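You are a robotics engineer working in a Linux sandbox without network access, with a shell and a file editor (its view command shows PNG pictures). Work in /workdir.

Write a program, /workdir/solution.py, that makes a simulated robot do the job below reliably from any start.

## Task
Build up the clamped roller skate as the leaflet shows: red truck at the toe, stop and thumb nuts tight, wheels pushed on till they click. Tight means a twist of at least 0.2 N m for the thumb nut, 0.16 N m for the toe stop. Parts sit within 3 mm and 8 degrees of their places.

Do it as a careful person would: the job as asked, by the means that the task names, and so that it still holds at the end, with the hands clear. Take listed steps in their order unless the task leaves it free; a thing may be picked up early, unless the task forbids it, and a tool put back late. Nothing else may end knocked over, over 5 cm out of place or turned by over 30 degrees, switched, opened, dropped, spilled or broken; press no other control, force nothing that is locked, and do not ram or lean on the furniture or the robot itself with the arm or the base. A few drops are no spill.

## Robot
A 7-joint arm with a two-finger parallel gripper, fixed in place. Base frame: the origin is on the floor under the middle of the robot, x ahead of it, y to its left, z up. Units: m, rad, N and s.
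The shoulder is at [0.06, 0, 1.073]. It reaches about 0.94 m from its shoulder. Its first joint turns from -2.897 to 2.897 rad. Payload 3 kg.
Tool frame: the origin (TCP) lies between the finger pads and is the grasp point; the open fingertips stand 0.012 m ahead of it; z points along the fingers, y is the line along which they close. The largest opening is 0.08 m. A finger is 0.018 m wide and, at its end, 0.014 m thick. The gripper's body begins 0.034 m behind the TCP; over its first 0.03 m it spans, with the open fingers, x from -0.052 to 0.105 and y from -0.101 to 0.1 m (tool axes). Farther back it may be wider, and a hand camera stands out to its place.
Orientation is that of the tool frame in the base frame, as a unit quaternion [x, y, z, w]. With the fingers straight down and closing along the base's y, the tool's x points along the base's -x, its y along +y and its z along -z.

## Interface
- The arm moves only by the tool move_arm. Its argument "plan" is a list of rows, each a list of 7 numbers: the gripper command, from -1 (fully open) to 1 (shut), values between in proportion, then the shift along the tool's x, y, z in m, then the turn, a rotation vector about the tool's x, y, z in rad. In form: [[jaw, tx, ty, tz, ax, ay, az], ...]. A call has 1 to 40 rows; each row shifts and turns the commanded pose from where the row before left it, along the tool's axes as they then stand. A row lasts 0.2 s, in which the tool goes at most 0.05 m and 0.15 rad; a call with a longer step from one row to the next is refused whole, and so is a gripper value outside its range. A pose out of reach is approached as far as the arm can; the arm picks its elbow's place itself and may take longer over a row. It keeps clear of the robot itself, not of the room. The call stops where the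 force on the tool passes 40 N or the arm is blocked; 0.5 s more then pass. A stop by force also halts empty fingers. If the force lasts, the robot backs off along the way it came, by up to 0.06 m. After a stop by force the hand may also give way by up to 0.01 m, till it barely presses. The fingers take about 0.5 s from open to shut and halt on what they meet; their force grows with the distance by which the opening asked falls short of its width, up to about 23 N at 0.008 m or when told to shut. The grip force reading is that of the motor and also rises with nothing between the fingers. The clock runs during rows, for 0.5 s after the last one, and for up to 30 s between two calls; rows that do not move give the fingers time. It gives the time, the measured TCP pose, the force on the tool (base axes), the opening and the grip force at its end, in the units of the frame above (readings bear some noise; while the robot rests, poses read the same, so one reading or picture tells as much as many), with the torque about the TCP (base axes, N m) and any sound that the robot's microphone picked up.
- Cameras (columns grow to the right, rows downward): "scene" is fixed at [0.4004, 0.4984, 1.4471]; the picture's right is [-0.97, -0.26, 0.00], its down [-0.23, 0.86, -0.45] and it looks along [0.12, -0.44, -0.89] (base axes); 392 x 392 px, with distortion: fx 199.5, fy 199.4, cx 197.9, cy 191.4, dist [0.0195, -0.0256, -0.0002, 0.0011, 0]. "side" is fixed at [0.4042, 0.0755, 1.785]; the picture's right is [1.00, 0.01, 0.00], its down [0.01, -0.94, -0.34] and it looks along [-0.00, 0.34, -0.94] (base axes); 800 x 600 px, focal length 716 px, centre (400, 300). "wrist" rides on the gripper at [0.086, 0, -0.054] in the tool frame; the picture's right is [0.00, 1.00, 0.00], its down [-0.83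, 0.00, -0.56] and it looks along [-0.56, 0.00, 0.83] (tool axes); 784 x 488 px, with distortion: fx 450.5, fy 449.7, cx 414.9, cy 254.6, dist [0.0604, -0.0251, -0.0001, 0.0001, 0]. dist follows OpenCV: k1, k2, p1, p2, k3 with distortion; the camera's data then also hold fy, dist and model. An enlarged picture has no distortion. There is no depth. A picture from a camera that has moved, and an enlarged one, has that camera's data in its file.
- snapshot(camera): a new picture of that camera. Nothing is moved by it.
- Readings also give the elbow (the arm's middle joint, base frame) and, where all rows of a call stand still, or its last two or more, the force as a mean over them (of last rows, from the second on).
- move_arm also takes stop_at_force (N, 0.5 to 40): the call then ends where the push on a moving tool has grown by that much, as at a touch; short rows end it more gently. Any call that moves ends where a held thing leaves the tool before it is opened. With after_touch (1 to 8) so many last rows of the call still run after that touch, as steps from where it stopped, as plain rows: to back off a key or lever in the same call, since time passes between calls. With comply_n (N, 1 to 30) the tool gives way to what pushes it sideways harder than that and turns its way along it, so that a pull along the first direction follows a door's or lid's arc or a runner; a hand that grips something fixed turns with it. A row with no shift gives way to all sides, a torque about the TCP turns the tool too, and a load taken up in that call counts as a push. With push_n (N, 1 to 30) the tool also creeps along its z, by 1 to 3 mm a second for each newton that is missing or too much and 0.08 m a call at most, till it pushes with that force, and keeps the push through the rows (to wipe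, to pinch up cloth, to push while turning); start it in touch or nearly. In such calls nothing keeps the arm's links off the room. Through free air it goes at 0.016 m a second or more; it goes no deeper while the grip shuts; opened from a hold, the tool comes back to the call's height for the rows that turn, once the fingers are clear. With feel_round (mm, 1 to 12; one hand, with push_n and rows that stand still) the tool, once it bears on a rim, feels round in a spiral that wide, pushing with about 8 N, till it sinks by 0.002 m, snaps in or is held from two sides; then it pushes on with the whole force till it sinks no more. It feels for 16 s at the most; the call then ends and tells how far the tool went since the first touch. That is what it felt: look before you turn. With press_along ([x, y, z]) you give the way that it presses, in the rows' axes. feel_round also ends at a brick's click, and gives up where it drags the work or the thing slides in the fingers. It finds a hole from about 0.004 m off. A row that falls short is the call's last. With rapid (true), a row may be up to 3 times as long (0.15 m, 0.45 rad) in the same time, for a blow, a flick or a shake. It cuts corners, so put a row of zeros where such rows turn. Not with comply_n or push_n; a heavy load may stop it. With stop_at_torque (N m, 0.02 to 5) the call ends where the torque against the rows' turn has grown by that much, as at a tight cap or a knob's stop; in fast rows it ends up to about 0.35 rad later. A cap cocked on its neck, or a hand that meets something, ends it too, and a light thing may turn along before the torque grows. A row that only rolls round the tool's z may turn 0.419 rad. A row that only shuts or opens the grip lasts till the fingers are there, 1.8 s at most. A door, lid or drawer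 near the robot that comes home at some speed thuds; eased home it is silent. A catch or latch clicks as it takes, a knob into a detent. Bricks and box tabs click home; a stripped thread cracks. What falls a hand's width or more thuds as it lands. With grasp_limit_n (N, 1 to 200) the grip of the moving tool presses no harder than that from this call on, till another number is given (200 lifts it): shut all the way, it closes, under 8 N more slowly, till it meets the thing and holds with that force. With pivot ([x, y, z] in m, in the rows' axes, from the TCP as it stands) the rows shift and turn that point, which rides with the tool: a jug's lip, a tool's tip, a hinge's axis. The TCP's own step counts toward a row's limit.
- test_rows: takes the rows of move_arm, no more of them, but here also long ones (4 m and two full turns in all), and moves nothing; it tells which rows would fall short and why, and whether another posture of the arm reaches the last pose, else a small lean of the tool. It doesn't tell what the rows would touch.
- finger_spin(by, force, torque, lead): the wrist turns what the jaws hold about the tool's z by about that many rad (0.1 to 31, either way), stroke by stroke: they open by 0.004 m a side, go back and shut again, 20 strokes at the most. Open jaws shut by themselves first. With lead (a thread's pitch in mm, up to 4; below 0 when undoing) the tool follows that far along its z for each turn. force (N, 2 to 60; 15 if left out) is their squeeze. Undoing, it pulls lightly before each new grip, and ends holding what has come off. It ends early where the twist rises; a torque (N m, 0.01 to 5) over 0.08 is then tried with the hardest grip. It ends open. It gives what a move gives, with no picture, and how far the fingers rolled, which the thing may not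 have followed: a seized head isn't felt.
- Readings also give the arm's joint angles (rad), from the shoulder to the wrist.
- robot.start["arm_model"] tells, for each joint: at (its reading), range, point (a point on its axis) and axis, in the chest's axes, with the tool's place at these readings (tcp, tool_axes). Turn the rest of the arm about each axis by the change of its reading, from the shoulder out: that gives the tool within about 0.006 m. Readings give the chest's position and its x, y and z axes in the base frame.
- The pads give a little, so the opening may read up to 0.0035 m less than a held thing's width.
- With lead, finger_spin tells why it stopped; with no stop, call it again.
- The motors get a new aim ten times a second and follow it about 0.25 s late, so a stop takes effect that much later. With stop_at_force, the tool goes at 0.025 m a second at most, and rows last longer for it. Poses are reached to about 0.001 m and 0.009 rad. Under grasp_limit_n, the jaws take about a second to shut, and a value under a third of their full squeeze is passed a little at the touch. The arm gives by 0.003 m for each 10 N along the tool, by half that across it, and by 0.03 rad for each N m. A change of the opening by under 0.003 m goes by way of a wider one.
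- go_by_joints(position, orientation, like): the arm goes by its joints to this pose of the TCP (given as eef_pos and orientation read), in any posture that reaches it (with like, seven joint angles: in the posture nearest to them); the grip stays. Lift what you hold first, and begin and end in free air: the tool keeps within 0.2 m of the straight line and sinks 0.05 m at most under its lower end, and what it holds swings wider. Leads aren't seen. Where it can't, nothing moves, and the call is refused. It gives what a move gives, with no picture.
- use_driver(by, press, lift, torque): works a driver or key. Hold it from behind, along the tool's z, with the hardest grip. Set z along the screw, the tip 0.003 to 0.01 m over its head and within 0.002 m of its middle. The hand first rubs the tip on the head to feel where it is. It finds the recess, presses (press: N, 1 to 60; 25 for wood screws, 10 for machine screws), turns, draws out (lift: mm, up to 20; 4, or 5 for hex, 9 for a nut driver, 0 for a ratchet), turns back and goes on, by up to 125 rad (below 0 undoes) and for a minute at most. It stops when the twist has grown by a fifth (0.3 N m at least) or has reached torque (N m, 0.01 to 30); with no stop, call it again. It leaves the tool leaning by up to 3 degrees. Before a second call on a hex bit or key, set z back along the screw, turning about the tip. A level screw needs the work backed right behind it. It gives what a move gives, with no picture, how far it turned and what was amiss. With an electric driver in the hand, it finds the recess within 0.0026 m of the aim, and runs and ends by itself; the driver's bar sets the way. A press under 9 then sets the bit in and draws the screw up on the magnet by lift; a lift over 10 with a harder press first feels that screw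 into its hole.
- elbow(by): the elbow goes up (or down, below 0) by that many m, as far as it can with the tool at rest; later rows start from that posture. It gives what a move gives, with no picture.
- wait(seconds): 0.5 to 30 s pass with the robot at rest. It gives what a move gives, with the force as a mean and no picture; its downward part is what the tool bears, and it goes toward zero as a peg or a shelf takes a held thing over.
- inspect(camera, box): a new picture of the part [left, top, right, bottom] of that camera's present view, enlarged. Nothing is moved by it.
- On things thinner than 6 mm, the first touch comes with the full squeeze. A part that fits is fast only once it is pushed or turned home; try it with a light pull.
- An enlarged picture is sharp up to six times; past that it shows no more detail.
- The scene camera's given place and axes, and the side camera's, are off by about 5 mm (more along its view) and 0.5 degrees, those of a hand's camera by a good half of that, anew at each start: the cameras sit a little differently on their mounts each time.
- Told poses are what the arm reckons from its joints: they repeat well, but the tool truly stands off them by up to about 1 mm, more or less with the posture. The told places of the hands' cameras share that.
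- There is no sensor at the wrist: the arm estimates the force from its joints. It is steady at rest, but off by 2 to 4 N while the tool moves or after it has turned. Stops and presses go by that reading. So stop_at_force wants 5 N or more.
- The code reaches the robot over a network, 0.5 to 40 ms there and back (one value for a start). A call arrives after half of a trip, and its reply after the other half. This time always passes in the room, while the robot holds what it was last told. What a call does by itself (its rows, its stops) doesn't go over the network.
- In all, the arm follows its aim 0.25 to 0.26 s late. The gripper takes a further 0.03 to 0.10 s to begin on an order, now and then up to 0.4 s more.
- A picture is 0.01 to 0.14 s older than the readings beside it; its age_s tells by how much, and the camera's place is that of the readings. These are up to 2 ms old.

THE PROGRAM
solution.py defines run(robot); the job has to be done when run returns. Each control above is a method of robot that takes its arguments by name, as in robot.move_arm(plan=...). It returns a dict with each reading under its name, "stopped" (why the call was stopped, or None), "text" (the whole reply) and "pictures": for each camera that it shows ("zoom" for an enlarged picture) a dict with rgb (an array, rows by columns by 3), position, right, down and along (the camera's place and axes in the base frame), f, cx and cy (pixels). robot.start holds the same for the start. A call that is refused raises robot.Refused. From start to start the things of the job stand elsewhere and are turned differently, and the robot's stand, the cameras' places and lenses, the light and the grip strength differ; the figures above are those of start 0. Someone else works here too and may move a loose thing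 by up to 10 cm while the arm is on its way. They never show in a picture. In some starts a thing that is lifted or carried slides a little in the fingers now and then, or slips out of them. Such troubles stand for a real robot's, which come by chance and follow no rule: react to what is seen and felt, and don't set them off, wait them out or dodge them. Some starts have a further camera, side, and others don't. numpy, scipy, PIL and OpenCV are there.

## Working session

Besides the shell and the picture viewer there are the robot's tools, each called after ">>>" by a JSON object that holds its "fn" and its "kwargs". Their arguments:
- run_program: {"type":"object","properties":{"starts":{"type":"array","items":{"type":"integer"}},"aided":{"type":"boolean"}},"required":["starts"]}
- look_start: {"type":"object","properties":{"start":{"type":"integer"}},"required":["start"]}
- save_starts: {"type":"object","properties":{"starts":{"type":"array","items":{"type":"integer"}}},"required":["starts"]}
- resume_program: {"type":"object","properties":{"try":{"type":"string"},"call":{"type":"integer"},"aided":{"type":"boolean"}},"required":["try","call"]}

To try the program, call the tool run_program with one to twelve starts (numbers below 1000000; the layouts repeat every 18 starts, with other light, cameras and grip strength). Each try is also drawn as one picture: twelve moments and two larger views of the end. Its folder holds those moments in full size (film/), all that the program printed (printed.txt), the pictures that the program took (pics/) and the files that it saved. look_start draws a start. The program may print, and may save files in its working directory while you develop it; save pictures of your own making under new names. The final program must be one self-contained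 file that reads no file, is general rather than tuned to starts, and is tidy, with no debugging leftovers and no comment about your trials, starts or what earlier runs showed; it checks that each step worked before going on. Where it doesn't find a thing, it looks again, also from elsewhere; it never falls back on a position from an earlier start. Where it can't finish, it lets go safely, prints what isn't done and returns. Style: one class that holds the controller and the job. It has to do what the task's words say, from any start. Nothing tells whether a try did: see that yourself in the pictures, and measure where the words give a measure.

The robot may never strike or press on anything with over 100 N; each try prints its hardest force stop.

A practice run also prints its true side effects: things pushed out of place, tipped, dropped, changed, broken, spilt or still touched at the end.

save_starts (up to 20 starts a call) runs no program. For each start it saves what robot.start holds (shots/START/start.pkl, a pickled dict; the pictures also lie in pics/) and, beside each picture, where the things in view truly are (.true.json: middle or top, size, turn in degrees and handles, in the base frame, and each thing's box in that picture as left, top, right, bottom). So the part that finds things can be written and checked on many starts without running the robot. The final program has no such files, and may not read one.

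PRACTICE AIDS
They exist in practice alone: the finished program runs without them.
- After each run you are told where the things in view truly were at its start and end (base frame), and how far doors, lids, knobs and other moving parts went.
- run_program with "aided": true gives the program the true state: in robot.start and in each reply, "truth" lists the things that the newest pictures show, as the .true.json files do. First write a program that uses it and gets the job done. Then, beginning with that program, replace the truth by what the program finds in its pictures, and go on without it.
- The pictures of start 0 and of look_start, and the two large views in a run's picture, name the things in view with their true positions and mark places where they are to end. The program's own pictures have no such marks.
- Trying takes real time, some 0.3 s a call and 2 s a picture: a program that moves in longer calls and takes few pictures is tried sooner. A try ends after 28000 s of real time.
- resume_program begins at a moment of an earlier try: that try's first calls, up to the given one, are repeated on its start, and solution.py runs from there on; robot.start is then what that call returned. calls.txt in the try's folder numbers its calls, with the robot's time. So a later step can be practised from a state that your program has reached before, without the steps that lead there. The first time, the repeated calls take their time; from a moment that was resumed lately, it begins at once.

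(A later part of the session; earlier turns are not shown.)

```bash
cd /workdir; for s in 3600 3602 3604; do echo "## $s"; sed -n '/== silver truck/,$p' runs/017_start$s/log.txt | grep -v survey | cut -c1-135 | head -22; done; echo; sed -n '/== red truck/,$p' runs/017_start13/log.txt | cut -c1-135 | head -10; cut -c1-135 runs/017_start3603/log.txt | tail -4; grep -h "'sound\|heard\|{'" runs/017_*/log.txt | sed -E 's/#[0-9]+//; s/F=.*//' | sort | uniq -c | sort -rn | head
```

```text
## 3600
== silver truck at the heel call 253 t=535 cpu=32
    #255 inspect  {'1.53 times; it has an f, cx and cy of its own': ''} F=0
    #257 inspect  {'1.58 times; it has an f, cx and cy of its own': ''} F=0
  033 locate TRUCK s0.58 c0.76 d[-0.3  0.2 -0. ] r0
  pick silver truck at [ 105.  110. -113.] t30 c1.1 lean 18/17 [-90, -10, 5, -21, -14, 8, 0]
    #259 move_arm  {"joints allow a turn about the tool's z of": [2.269, -3.665]} F=[ 1.8  0.2 -4.4]
    #260 move_arm  {"joints allow a turn about the tool's z of": [2.443, -3.84]} F=[ 2.4  1.9 -2.9]
    #261 inspect  {'1.02 times; it has an f, cx and cy of its own': ''} F=0
  034 pregrasp TRUCK s0.54 c0.00 d[ 0.8  0.9 -0.3] r[0. 0. 0.]
    #262 move_arm row 26: F changed by as much as was asked {"joints allow a turn about the tool's z of": [2.443, -3.665], 'stopped in 
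!! #262 stopped in row 26: the force on the tool changed by as much as was asked; the commanded pose now lies on the row's line, as far
    #263 move_arm  {"joints allow a turn about the tool's z of": [2.443, -3.665]} F=[-1.8  0.1 -0.7]
    #264 move_arm  {"joints allow a turn about the tool's z of": [2.443, -3.665]} F=[-1.7  0.  -0.8]
    #265 move_arm  {"joints allow a turn about the tool's z of": [2.443, -3.84]} F=[-1.1 11.  -5.7]
    #266 move_arm  {"joints allow a turn about the tool's z of": [2.269, -3.665]} F=[-0.5  0.5 -1.5]
    #268 snapshot  {'taken': ''} F=0
    #270 snapshot  {'taken': ''} F=0
    #272 snapshot  {'taken': ''} F=0
    #274 snapshot  {'taken': ''} F=0
    #276 snapshot  {'taken': ''} F=0
    #278 snapshot  {'taken': ''} F=0
    #280 snapshot  {'taken': ''} F=0
## 3602
== silver truck at the heel call 233 t=482 cpu=33
    #235 inspect  {'1.57 times; it has an f, cx and cy of its own': ''} F=0
    #237 inspect  {'1.97 times; it has an f, cx and cy of its own': ''} F=0
  031 locate TRUCK s0.64 c0.85 d[-0.2  0.3  0.2] r0
  pick silver truck at [ 141.  128. -117.] t21 c1.5 lean 16/28 [-90, 16, 5, -20, -23, 7, 0]
    #239 move_arm  {"joints allow a turn about the tool's z of": [1.047, -4.712]} F=[-0.9 -3.1 -1.3]
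    #240 move_arm  {"joints allow a turn about the tool's z of": [1.047, -4.887]} F=[-0.1 -3.3 -1.8]
    #241 inspect  {'1.03 times; it has an f, cx and cy of its own': ''} F=0
  032 pregrasp TRUCK s0.56 c0.00 d[0.1 0.2 0.2] r[0. 0. 0.]
    #242 move_arm  {"joints allow a turn about the tool's z of": [1.047, -4.887]} F=[ 1.1 -0.1 -1.2]
    #243 move_arm  {"joints allow a turn about the tool's z of": [1.047, -4.887]} F=[ 0.9  0.3 -2.2]
    #244 move_arm  {"joints allow a turn about the tool's z of": [1.047, -4.887]} F=[ 0.6 -0.1 -2. ]
    #245 move_arm  {"joints allow a turn about the tool's z of": [1.047, -4.887]} F=[ 0.1  1.  -1. ]
    #246 move_arm  {"joints allow a turn about the tool's z of": [1.047, -4.887]} F=[-0.2  0.2  2.7]
    #247 move_arm  {"joints allow a turn about the tool's z of": [1.047, -4.887]} F=[-1.9 -0.1 -1. ]
    #248 move_arm  {"joints allow a turn about the tool's z of": [1.047, -4.712]} F=[-0.6 -1.  -1.4]
  gap 15.6 of 15.9
    #250 move_arm  {"joints allow a turn about the tool's z of": [3.665, -1.92]} F=[-3.2 -2.7 -0.8]
    #251 inspect  {'1.05 times; it has an f, cx and cy of its own': ''} F=0
  033 inhand TRUCK s0.18 c0.00 d[ 0.2 -6.2 -1.9] r[-1.6 -2.1  1.1]
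  034 host SKATE s0.64 c0.00 d[-0.1  0.1  0.7] r[ 0.  -0.1 -0. ]
    #252 move_arm  {"joints allow a turn about the tool's z of": [3.84, -1.92]} F=[-5.3 -0.7 -1.1]
## 3604
== silver truck at the heel call 261 t=529 cpu=34
    #263 inspect  {'1.68 times; it has an f, cx and cy of its own': ''} F=0
    #265 inspect  {'1.54 times; it has an f, cx and cy of its own': ''} F=0
  033 locate TRUCK s0.63 c0.69 d[-0.8  0.4  0.2] r4
  pick silver truck at [ 158.  193. -113.] t40 c1.5 lean 12/30 [90, -18, 5, 21, 24, 7, 0]
    #267 move_arm  {"joints allow a turn about the tool's z of": [5.76, 0.0]} F=[0.8 0.9 0.2]
    #268 move_arm  {"joints allow a turn about the tool's z of": [5.934, -0.175]} F=[ 1.  -0.2  1.7]
    #269 inspect  {'1.21 times; it has an f, cx and cy of its own': ''} F=0
  034 pregrasp TRUCK s0.52 c0.00 d[ 0.2 -0.4  0.3] r[0. 0. 0.]
    #270 move_arm  {"joints allow a turn about the tool's z of": [5.934, -0.175]} F=[-1.2  0.9 -0.9]
    #271 move_arm  {"joints allow a turn about the tool's z of": [5.934, -0.175]} F=[-1.5  0.6 -1. ]
    #272 move_arm  {"joints allow a turn about the tool's z of": [5.934, -0.175]} F=[-2.4  1.5  1.2]
    #273 move_arm  {"joints allow a turn about the tool's z of": [5.934, -0.175]} F=[-0.5 -0.3 -2.2]
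    #274 move_arm  {"joints allow a turn about the tool's z of": [5.76, 0.0]} F=[-1.   1.1 -2.2]
  gap 15.8 of 15.8
    #276 move_arm  {"joints allow a turn about the tool's z of": [1.745, -4.014]} F=[0.2 1.5 0. ]
    #277 inspect  {'1.01 times; it has an f, cx and cy of its own': ''} F=0
  035 inhand TRUCK s0.29 c0.00 d[-0.3 -1.4 -2.2] r[ 3.2 -0.1 -0.5]
  036 host SKATE s0.67 c0.00 d[-0.1 -0.3  0. ] r[-0.1 -0.3 -0. ]
    #278 move_arm  {"joints allow a turn about the tool's z of": [1.571, -4.014]} F=[ 0.7  0.9 -0.6]
    #280 move_arm  {"joints allow a turn about the tool's z of": [1.745, -4.014]} F=[ 0.8  1.4 -0.2]
    #281 inspect  {'1.01 times; it has an f, cx and cy of its own': ''} F=0

== red truck at the toe call 226 t=464 cpu=25
    #228 inspect  {'1.54 times; it has an f, cx and cy of its own': ''} F=0
    #230 inspect  {'1.56 times; it has an f, cx and cy of its own': ''} F=0
  028 locate TRUCK s0.50 c0.77 d[-0.1  1.2  0.2] r0
  pick red truck at [ 160. -184. -113.] t31 c0.7 lean 7/24 [-90, 0, 5, -19, -24, 6, 0]
    #232 move_arm  {"joints allow a turn about the tool's z of": [3.142, -2.793]} F=[-0.7 -1.2 -1. ]
    #233 move_arm  {"joints allow a turn about the tool's z of": [3.316, -2.967]} F=[ 0.3 -1.6  0.8]
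    #234 inspect  {'1.08 times; it has an f, cx and cy of its own': ''} F=0
  029 pregrasp TRUCK s0.56 c0.00 d[ 0.3  0.5 -0.8] r[0. 0. 0.]
    #235 move_arm  {"joints allow a turn about the tool's z of": [3.491, -2.967]} F=[-1.8  0.9 -0.4]
    #39 move_arm  {"joints allow a turn about the tool's z of": [5.934, -0.175]} F=[ 0.7 -0.2  0.4]
    #40 move_arm  {"joints allow a turn about the tool's z of": [5.934, -0.175]} F=[ 0.6 -0.3  1. ]
    #41 move_arm  {"joints allow a turn about the tool's z of": [5.934, -0.175]} F=[ 0.5 -0.9  1.3]
    #42 move_arm  {"joints allow a turn about the tool's z of": [5.934, -0.175]} F=[ 0.6 -0.7  1.4]
    295      snapshot  {'taken': ''} 
     24      finger_spin  {'fingers rolled': 14.992, 'strokes': 6} 
     13      inspect  {'5.69 times; it has an f, cx and cy of its own': ''} 
     13      inspect  {'5.38 times; it has an f, cx and cy of its own': ''} 
     13      inspect  {'1.02 times; it has an f, cx and cy of its own': ''} 
     12      inspect  {'5.62 times; it has an f, cx and cy of its own': ''} 
     12      inspect  {'1.01 times; it has an f, cx and cy of its own': ''} 
     11      inspect  {'6.04 times; it has an f, cx and cy of its own': ''} 
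     10      inspect  {'5.44 times; it has an f, cx and cy of its own': ''} 
     10      inspect  {'1.56 times; it has an f, cx and cy of its own': ''} 
```

```bash
cd /workdir; wc -l src/*.py dev/wrap.py; cat src/1_geometry.py src/2_models.py
```

```text
  194 src/1_geometry.py
   95 src/2_models.py
  404 src/3_vision.py
   60 src/4_arm.py
  303 src/5_plan.py
  465 src/6_job.py
   66 dev/wrap.py
 1587 total
"""Builds up the clamped roller skate in the leaflet's order.

Things are found by fitting edge models of them to pictures of the wrist camera, which is first
calibrated on the skate and the fingers. Grips and paths are chosen with a clearance model of the
hand. Each part is measured again in the fingers before it is set down, and looked at afterwards.
"""
import heapq
import math
from functools import lru_cache
from itertools import product
from types import SimpleNamespace as Record

import cv2
import numpy as np
from scipy import fft
from scipy.spatial import ConvexHull
from scipy.spatial.transform import Rotation

MM = 0.001
DEG = np.pi / 180
X, Y, Z = np.eye(3)


# ------------------------------------------------------------------------------------------ poses

def unit(v):
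    v = np.asarray(v, float)
    return v / (length(v)[..., None] + 1e-12)


def length(v):
    return np.sqrt(np.einsum('...i,...i', v, v))


def cross(a, b):
    return a[..., [1, 2, 0]] * b[..., [2, 0, 1]] - a[..., [2, 0, 1]] * b[..., [1, 2, 0]]


def angle(a, b):
    return np.arccos(np.clip(unit(a) @ unit(b), -1, 1))


def pose(place=(0, 0, 0), rotvec=(0, 0, 0)):
    turn = math.hypot(*rotvec)
    x, y, z = (float(part) / (turn or 1) for part in rotvec)
    c, s, k = math.cos(turn), math.sin(turn), 1 - math.cos(turn)
    return np.array([[c + k * x * x, k * x * y - s * z, k * x * z + s * y, place[0]],
                     [k * x * y + s * z, c + k * y * y, k * y * z - s * x, place[1]],
                     [k * x * z - s * y, k * y * z + s * x, c + k * z * z, place[2]], [0, 0, 0, 1]])


def turned(rotvec):
    return pose(rotvec=rotvec)


def frame(place, z, x=X):
    """The pose whose z is as given and whose x is as near to the given one as it can be."""
    z = unit(z)
    y = unit(np.cross(z, x if length(np.cross(z, x)) > 1e-3 else np.roll(x, 1)))
    T = pose(place)
    T[:3, :3] = np.column_stack([np.cross(y, z), y, z])
    return T


def inv(T):
    B = np.eye(4)
    B[:3, :3], B[:3, 3] = T[:3, :3].T, -T[:3, :3].T @ T[:3, 3]
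    return B


def apply(T, points):
    return np.asarray(points) @ T[:3, :3].T + T[:3, 3]


def rotvec_of(T):
    return Rotation.from_matrix(T[:3, :3]).as_rotvec()


def heading(yaw):
    return np.array([np.cos(yaw), np.sin(yaw), 0.0])


def hand_down(place, yaw):
    """The tool pose with the fingers straight down and the camera looking toward yaw."""
    return frame(place, -Z, -heading(yaw))


# ----------------------------------------------------------------------------------------- shapes

def circle(r, z, at=(0, 0), n=32):
    a = np.arange(n) * 2 * np.pi / n
    return np.column_stack([at[0] + r * np.cos(a), at[1] + r * np.sin(a), np.full(n, z)]) * MM


def lathe(profile, at=(0, 0), n=32):
    return np.vstack([circle(r, z, at, n) for r, z in profile])


def block(xs, ys, zs):
    return np.array(list(product(xs, ys, zs))) * MM


def prism(outline, *heights):
    return np.array([(x, y, z) for z in heights for x, y in outline]) * MM


def mirrored(half):
    return half + [(x, -y) for x, y in half[::-1] if y]


def loop(points):
    return np.stack([points, np.roll(points, 1, 0)], 1)


def along_lines(lines, step):
    """Evenly spaced points on straight lines, with the lines' directions."""
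    run = lines[:, 1] - lines[:, 0]
    size = length(run)
    total = np.cumsum(size)
    s = np.arange(step / 2, total[-1], step)
    k = np.searchsorted(total, s)
    return lines[k, 1] - run[k] * ((total[k] - s) / size[k])[:, None], unit(run)[k]


def make_piece(points):
    """A convex piece: its corners, its faces' planes, and its edges with the faces beside them."""
    hull = ConvexHull(points)
    ends, faces = [], []
    for f, (corners, others) in enumerate(zip(hull.simplices, hull.neighbors)):
        for k, g in enumerate(others):
            if f < g and hull.equations[f, :3] @ hull.equations[g, :3] < 0.99999:
                ends.append(points[np.delete(corners, k)])
                faces.append(hull.equations[[f, g]])
    faces, centre = np.array(faces), (points.min(0) + points.max(0)) / 2
    return Record(corners=points[hull.vertices], triangles=points[hull.simplices], ends=np.array(ends),
                  planes=np.unique(hull.equations.round(6), axis=0), faces=faces, centre=centre,
                  sharp=(faces[:, 0, :3] * faces[:, 1, :3]).sum(1) < 0.8, radius=length(points - centre).max())


def skin_of(pieces, step):
    """Points all over the pieces' faces, about step apart."""
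    points = []
    for a, b, c in np.vstack([p.triangles for p in pieces]):
        n = int(max(length(b - a), length(c - a), length(c - b)) / step * 1.3) + 1
        i, j = np.nonzero(np.add.outer(np.arange(n + 1), np.arange(n + 1)) <= n)
        points.append(a + np.outer(i / n, b - a) + np.outer(j / n, c - a))
    points = np.vstack([p.corners for p in pieces] + points)
    return points[np.unique(np.round(points / step), axis=0, return_index=True)[1]]


def make_shape(pieces, marks=(), grain=2 * MM, step=3 * MM):
    """A union of convex pieces. marks are lines on its faces, each set with the face's normal.
    grain spaces the points on its edges, step those on its skin."""
    pieces = [make_piece(p) for p in pieces]
    corners = np.vstack([p.corners for p in pieces])
    centre = (corners.min(0) + corners.max(0)) / 2
    return Record(pieces=pieces, marks=marks, corners=corners, centre=centre, grain=grain,
                  radius=length(corners - centre).max(), skin=skin_of(pieces, step))


def hides(shape, T, points, eye):
    """Which of the points the shape, standing at T, hides from the eye."""
    back = inv(T)
    points, eye = apply(back, points), apply(back, eye)
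    rays, hidden = unit(points - eye), np.zeros(len(points), bool)
    for piece in shape.pieces:
        middle = piece.centre - eye
        near = ~hidden & (middle @ middle - (rays @ middle) ** 2 < piece.radius ** 2)
        if near.any():
            a = points[near] @ piece.planes[:, :3].T + piece.planes[:, 3] + 0.15 * MM
            b = piece.planes[:, :3] @ eye + piece.planes[:, 3] + 0.15 * MM
            t = a / np.where(a == b, 1e-12, a - b)
            hidden[near] = np.where(b <= a, t, 0).max(1).clip(0) < np.where(b > a, t, 1).min(1).clip(None, 1)
    return hidden


def may_hide(shape, T, points, eye):
    """Whether the shape at T comes near the lines of sight to the points."""
    rays, skin = unit(points - eye), apply(T, shape.skin[::1 + len(shape.skin) // 400]) - eye
    middle = unit(rays.mean(0))
    return ((unit(skin) @ middle > (rays @ middle).min()) & (length(skin) < length(points - eye).max())).any()


def contour(shape, eye):
    """Points and directions of the edges that show from the eye, all in the shape's frame."""
    lines = [m for m, normal in shape.marks if unit(eye - m[0, 0]) @ normal > 0.15]
    for piece in shape.pieces:
        front = piece.faces[..., :3] @ eye + piece.faces[..., 3] > 0
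        lines.append(piece.ends[(front[:, 0] != front[:, 1]) | (piece.sharp & front[:, 0])])
    points, runs = along_lines(np.vstack(lines), shape.grain)
    seen = ~hides(shape, np.eye(4), points, eye)
    return points[seen], runs[seen]


# ------------------------------------------------------------------------- the things (sizes in mm)

# The skate's frame lies on its plate midway between the kingpins, with x toward the toe.
KINGPIN, CUP, BOSS = 47, 87, 122
PIN_TOP, BOSS_TOP, TABLE = 60.8, 19.3, -130.2
PLATE_HEIGHT = 0.868
PLATE = mirrored([(-107.5, 12), (-105.5, 18), (-101.5, 22), (-95.5, 23.6), (90, 27.4), (128, 14), (134, 9), (137, 0)])
SOLE = [(-134, 0), (-131, 15), (-120, 28), (-100, 34), (-60, 38), (-20, 41), (20, 47), (50, 50), (70, 48.5), (90, 43),
        (108, 33), (122, 21), (134, 4), (135, -10), (131, -23), (120, -36), (100, -47), (65, -51.5), (20, -47),
        (-15, -39), (-45, -36.5), (-75, -37), (-100, -35), (-120, -28), (-131, -15)]
SKATE = make_shape(
    [lathe(profile, (end * x, 0)) for end in (1, -1) for x, profile in (
        (KINGPIN, [(16, 0), (13.5, 10.3)]), (KINGPIN, [(4, 10.3), (4, PIN_TOP - 1.2), (3, PIN_TOP)]),
        (CUP, [(9.5, 0), (9.5, 16.3)]))]
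    + [lathe([(12.5, 0), (12, BOSS_TOP)], (BOSS, 0)), prism(PLATE, 0, -5)],
    [(loop(circle(r, z, (x, 0))), Z) for r, z, x in ((6.1, 16.3, CUP), (6.1, 16.3, -CUP), (5.7, BOSS_TOP, BOSS))])
OUTLINE = np.vstack([loop(prism(PLATE, 0)), loop(prism(SOLE, 0))])
BOOT = make_shape([np.vstack([prism(SOLE, -3, -14), prism(np.multiply(SOLE, (0.97, 0.96)), -40),
                              block((-120, 45), (-38, 38), [-64]), block((-110, -20), (-28, 28), [-92])]),
                   lathe([(20, TABLE), (20, -80)], (-75, 0), 12), lathe([(19, TABLE), (19, -50)], (85, 0), 12)])
BASE = make_shape([block((-130, 130), (-65, 65), (TABLE, TABLE + 8))]
                  + [lathe([(7, TABLE + 8), (7, TABLE + 12)], at, 6) for at in product((-111, 111), (-50, 50))])

# A parts board's frame lies on the middle of its top, with the wheels' rails toward -x.
BOARD = make_shape(
    [block((-165, 165), (-85, 85), (-8, 0)), lathe([(12, 0), (12, 20)], (85, 0), 16)]
    + [block((x - 3, x + 3), (-75, 75), (0, 4)) for x in (-140, -102)]
    + [block((106, 118), (y - 5, y + 5), (0, 30)) for y in (-26, 26)]
    + [lathe([(7, 0), (7, 10)], (25, 0), 12)], grain=4 * MM)
BOARD_OUTLINE = np.vstack([loop(prism([(-x, -y), (x, -y), (x, y), (-x, y)], 0)) + X * at * MM
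                           for x, y, at in ((165, 85, 0), (3, 75, -140), (3, 75, -102))])
STOP_HOLDER = make_shape([lathe([(11, 0), (11, 18)], (25, -55), 12)])

# The leaflet's frame lies on the table under the middle of its front edge.
LEAFLET = make_shape([np.vstack([block((0, 3), (-210, 210), [3]), block((151, 154), (-210, 210), [263])])],
                     grain=5 * MM, step=7 * MM)


def rims(radius, bottom, top):
    return [(loop(circle(radius, bottom)), -Z), (loop(circle(radius, top)), Z)]


def hanger(profile):
    return lathe(profile, n=24)[:, [0, 2, 1]] + np.array([27, 0, 18]) * MM


# A part's frame lies on its hole or stem, at the end that goes on first, and it goes on along -z.
WASHER = make_shape([lathe([(12.9, 0), (12.9, 4)])], rims(4.5, 0, 4))
BARREL = make_shape([lathe([(12, 0), (12, 12)])], rims(4.5, 0, 12))
CONE = make_shape([lathe([(12, 0), (9.85, 12)])], rims(4.5, 0, 12))
NUT = make_shape([lathe([(9, 0), (9, 4)]), lathe([(13.2, 4), (13.2, 16)])], rims(4.3, 0, 16))
STOP = make_shape([lathe([(3, 0), (4, 1), (4, 12)], n=16), lathe([(17, 12), (20, 17), (20, 30.3), (19, 32.6), (17.2, 33.8)])],
                  rims(17.2, 12, 33.8)[1:])
WHEEL = make_shape([lathe([(17, 0), (27.2, 1), (28, 3.4), (28, 26.6), (27.2, 29), (17, 30)], n=40)],
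                   rims(17, 0, 30) + rims(11, 0, 30) + rims(5.6, 0, 30)[:1], grain=3 * MM)
RING = [lathe([(13.5, 0), (13.5, 7)])]
PIVOT = [block((10, 44), (-8.75, 8.75), (0, 7)), lathe([(2.5, -20), (3.6, -19), (3.6, 0)], (40, 0), 16)]
HANGER = [hanger([(6.15, -40), (7.8, -20), (8.15, 0), (7.8, 20), (6.15, 40)]),
          hanger([(3, -61), (4, -60), (4, 60), (3, 61)]), block((22.8, 31.2), (-13.9, 13.9), (0, 18))]
TRUCK = make_shape(RING + PIVOT + HANGER, rims(4.9, 0, 7), grain=3 * MM)

# In the order in which they are sought. band is the stretch of the axis along which the pads hold a
# part, width its width there, and sure the score above which a fit of it needs no rival.
KINDS = {name: Record(name=name, shape=shape, colour=colour, count=count, sure=sure,
                      band=np.multiply(band, MM), width=width * MM)
         for name, shape, colour, count, sure, band, width in (
             ('wheel', WHEEL, 'orange', 4, 0.5, (3, 27), 56),
             ('toe stop', STOP, 'teal', 1, 0.5, (15.5, 31), 40),
             ('red truck', TRUCK, 'red', 1, 0.42, (0, 7), 27),
             ('blue cushion', BARREL, 'blue', 2, 0.5, (0, 12), 24),
             ('yellow cushion', CONE, 'yellow', 2, 0.5, (0, 8), 24),
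             ('thumb nut', NUT, 'black', 2, 0.5, (4, 16), 26.4),
             ('silver truck', TRUCK, 'metal', 1, 0.42, (0, 7), 27),
             ('washer', WASHER, 'metal', 4, 0.55, (0, 4), 25.8))}

# One finger in the tool's frame, with its pad's face at y = 0.
FINGER = make_shape([block((-8.7, 8.7), (-0.5, 14), (-6, 12)),
                     np.vstack([block((-8.7, 8.7), (1, 14), [-6]), block((-10.5, 10.5), (1, 26), (-20, -36))])])
# The rest of the hand: its body, the plug on it, the flange, the last link, the camera and its stalk.
HAND = make_shape([np.vstack([block((-19, 19), (-96, 96), [-33.7]), block((-19.5, 19.5), (-101, 101), (-40, -102))]),
                   block((-53, -19), (-17, 17), (-46.5, -85)), lathe([(33, -88), (33, -104)], n=8),
                   np.vstack([lathe([(47, -104), (52, -165)], n=10), block((-25, 25), [90], (-115, -165))]),
                   apply(pose(np.array([86, 0, -54]) * MM, -Y * 34 * DEG), block((-13, 13), (-13, 13), (0.5, -30))),
                   np.vstack([block([20], (-10, 10), (-88, -104)), block([85], (-10, 10), (-62, -84))])], step=10 * MM)
# The wrist, round its centre, with z along the tool's and x away from the last joint.
WRIST = [lathe([(56, -50), (56, 60), (50, 128)], n=10)[:, [0, 2, 1]], lathe([(49, 50), (49, -84)], (-88, 0), 10)]
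# Where the dark pads end on the side toward the camera, with the hand wide open.
PAD_LINES = np.array([line for side in (1, -1) for line in (
    [(8.5, side * 49.3, -4), (8.5, side * 49.3, 7)], [(8.5, side * 41, 9.58), (8.5, side * 48, 9.78)])]) * MM
PAD_EDGES = Record(pieces=[], marks=[(PAD_LINES, X)], grain=0.7 * MM)


def fingers(tool, gap):
    return [(FINGER, tool @ turned(Z * half_turn) @ pose(Y * gap / 2)) for half_turn in (0, np.pi)]
```

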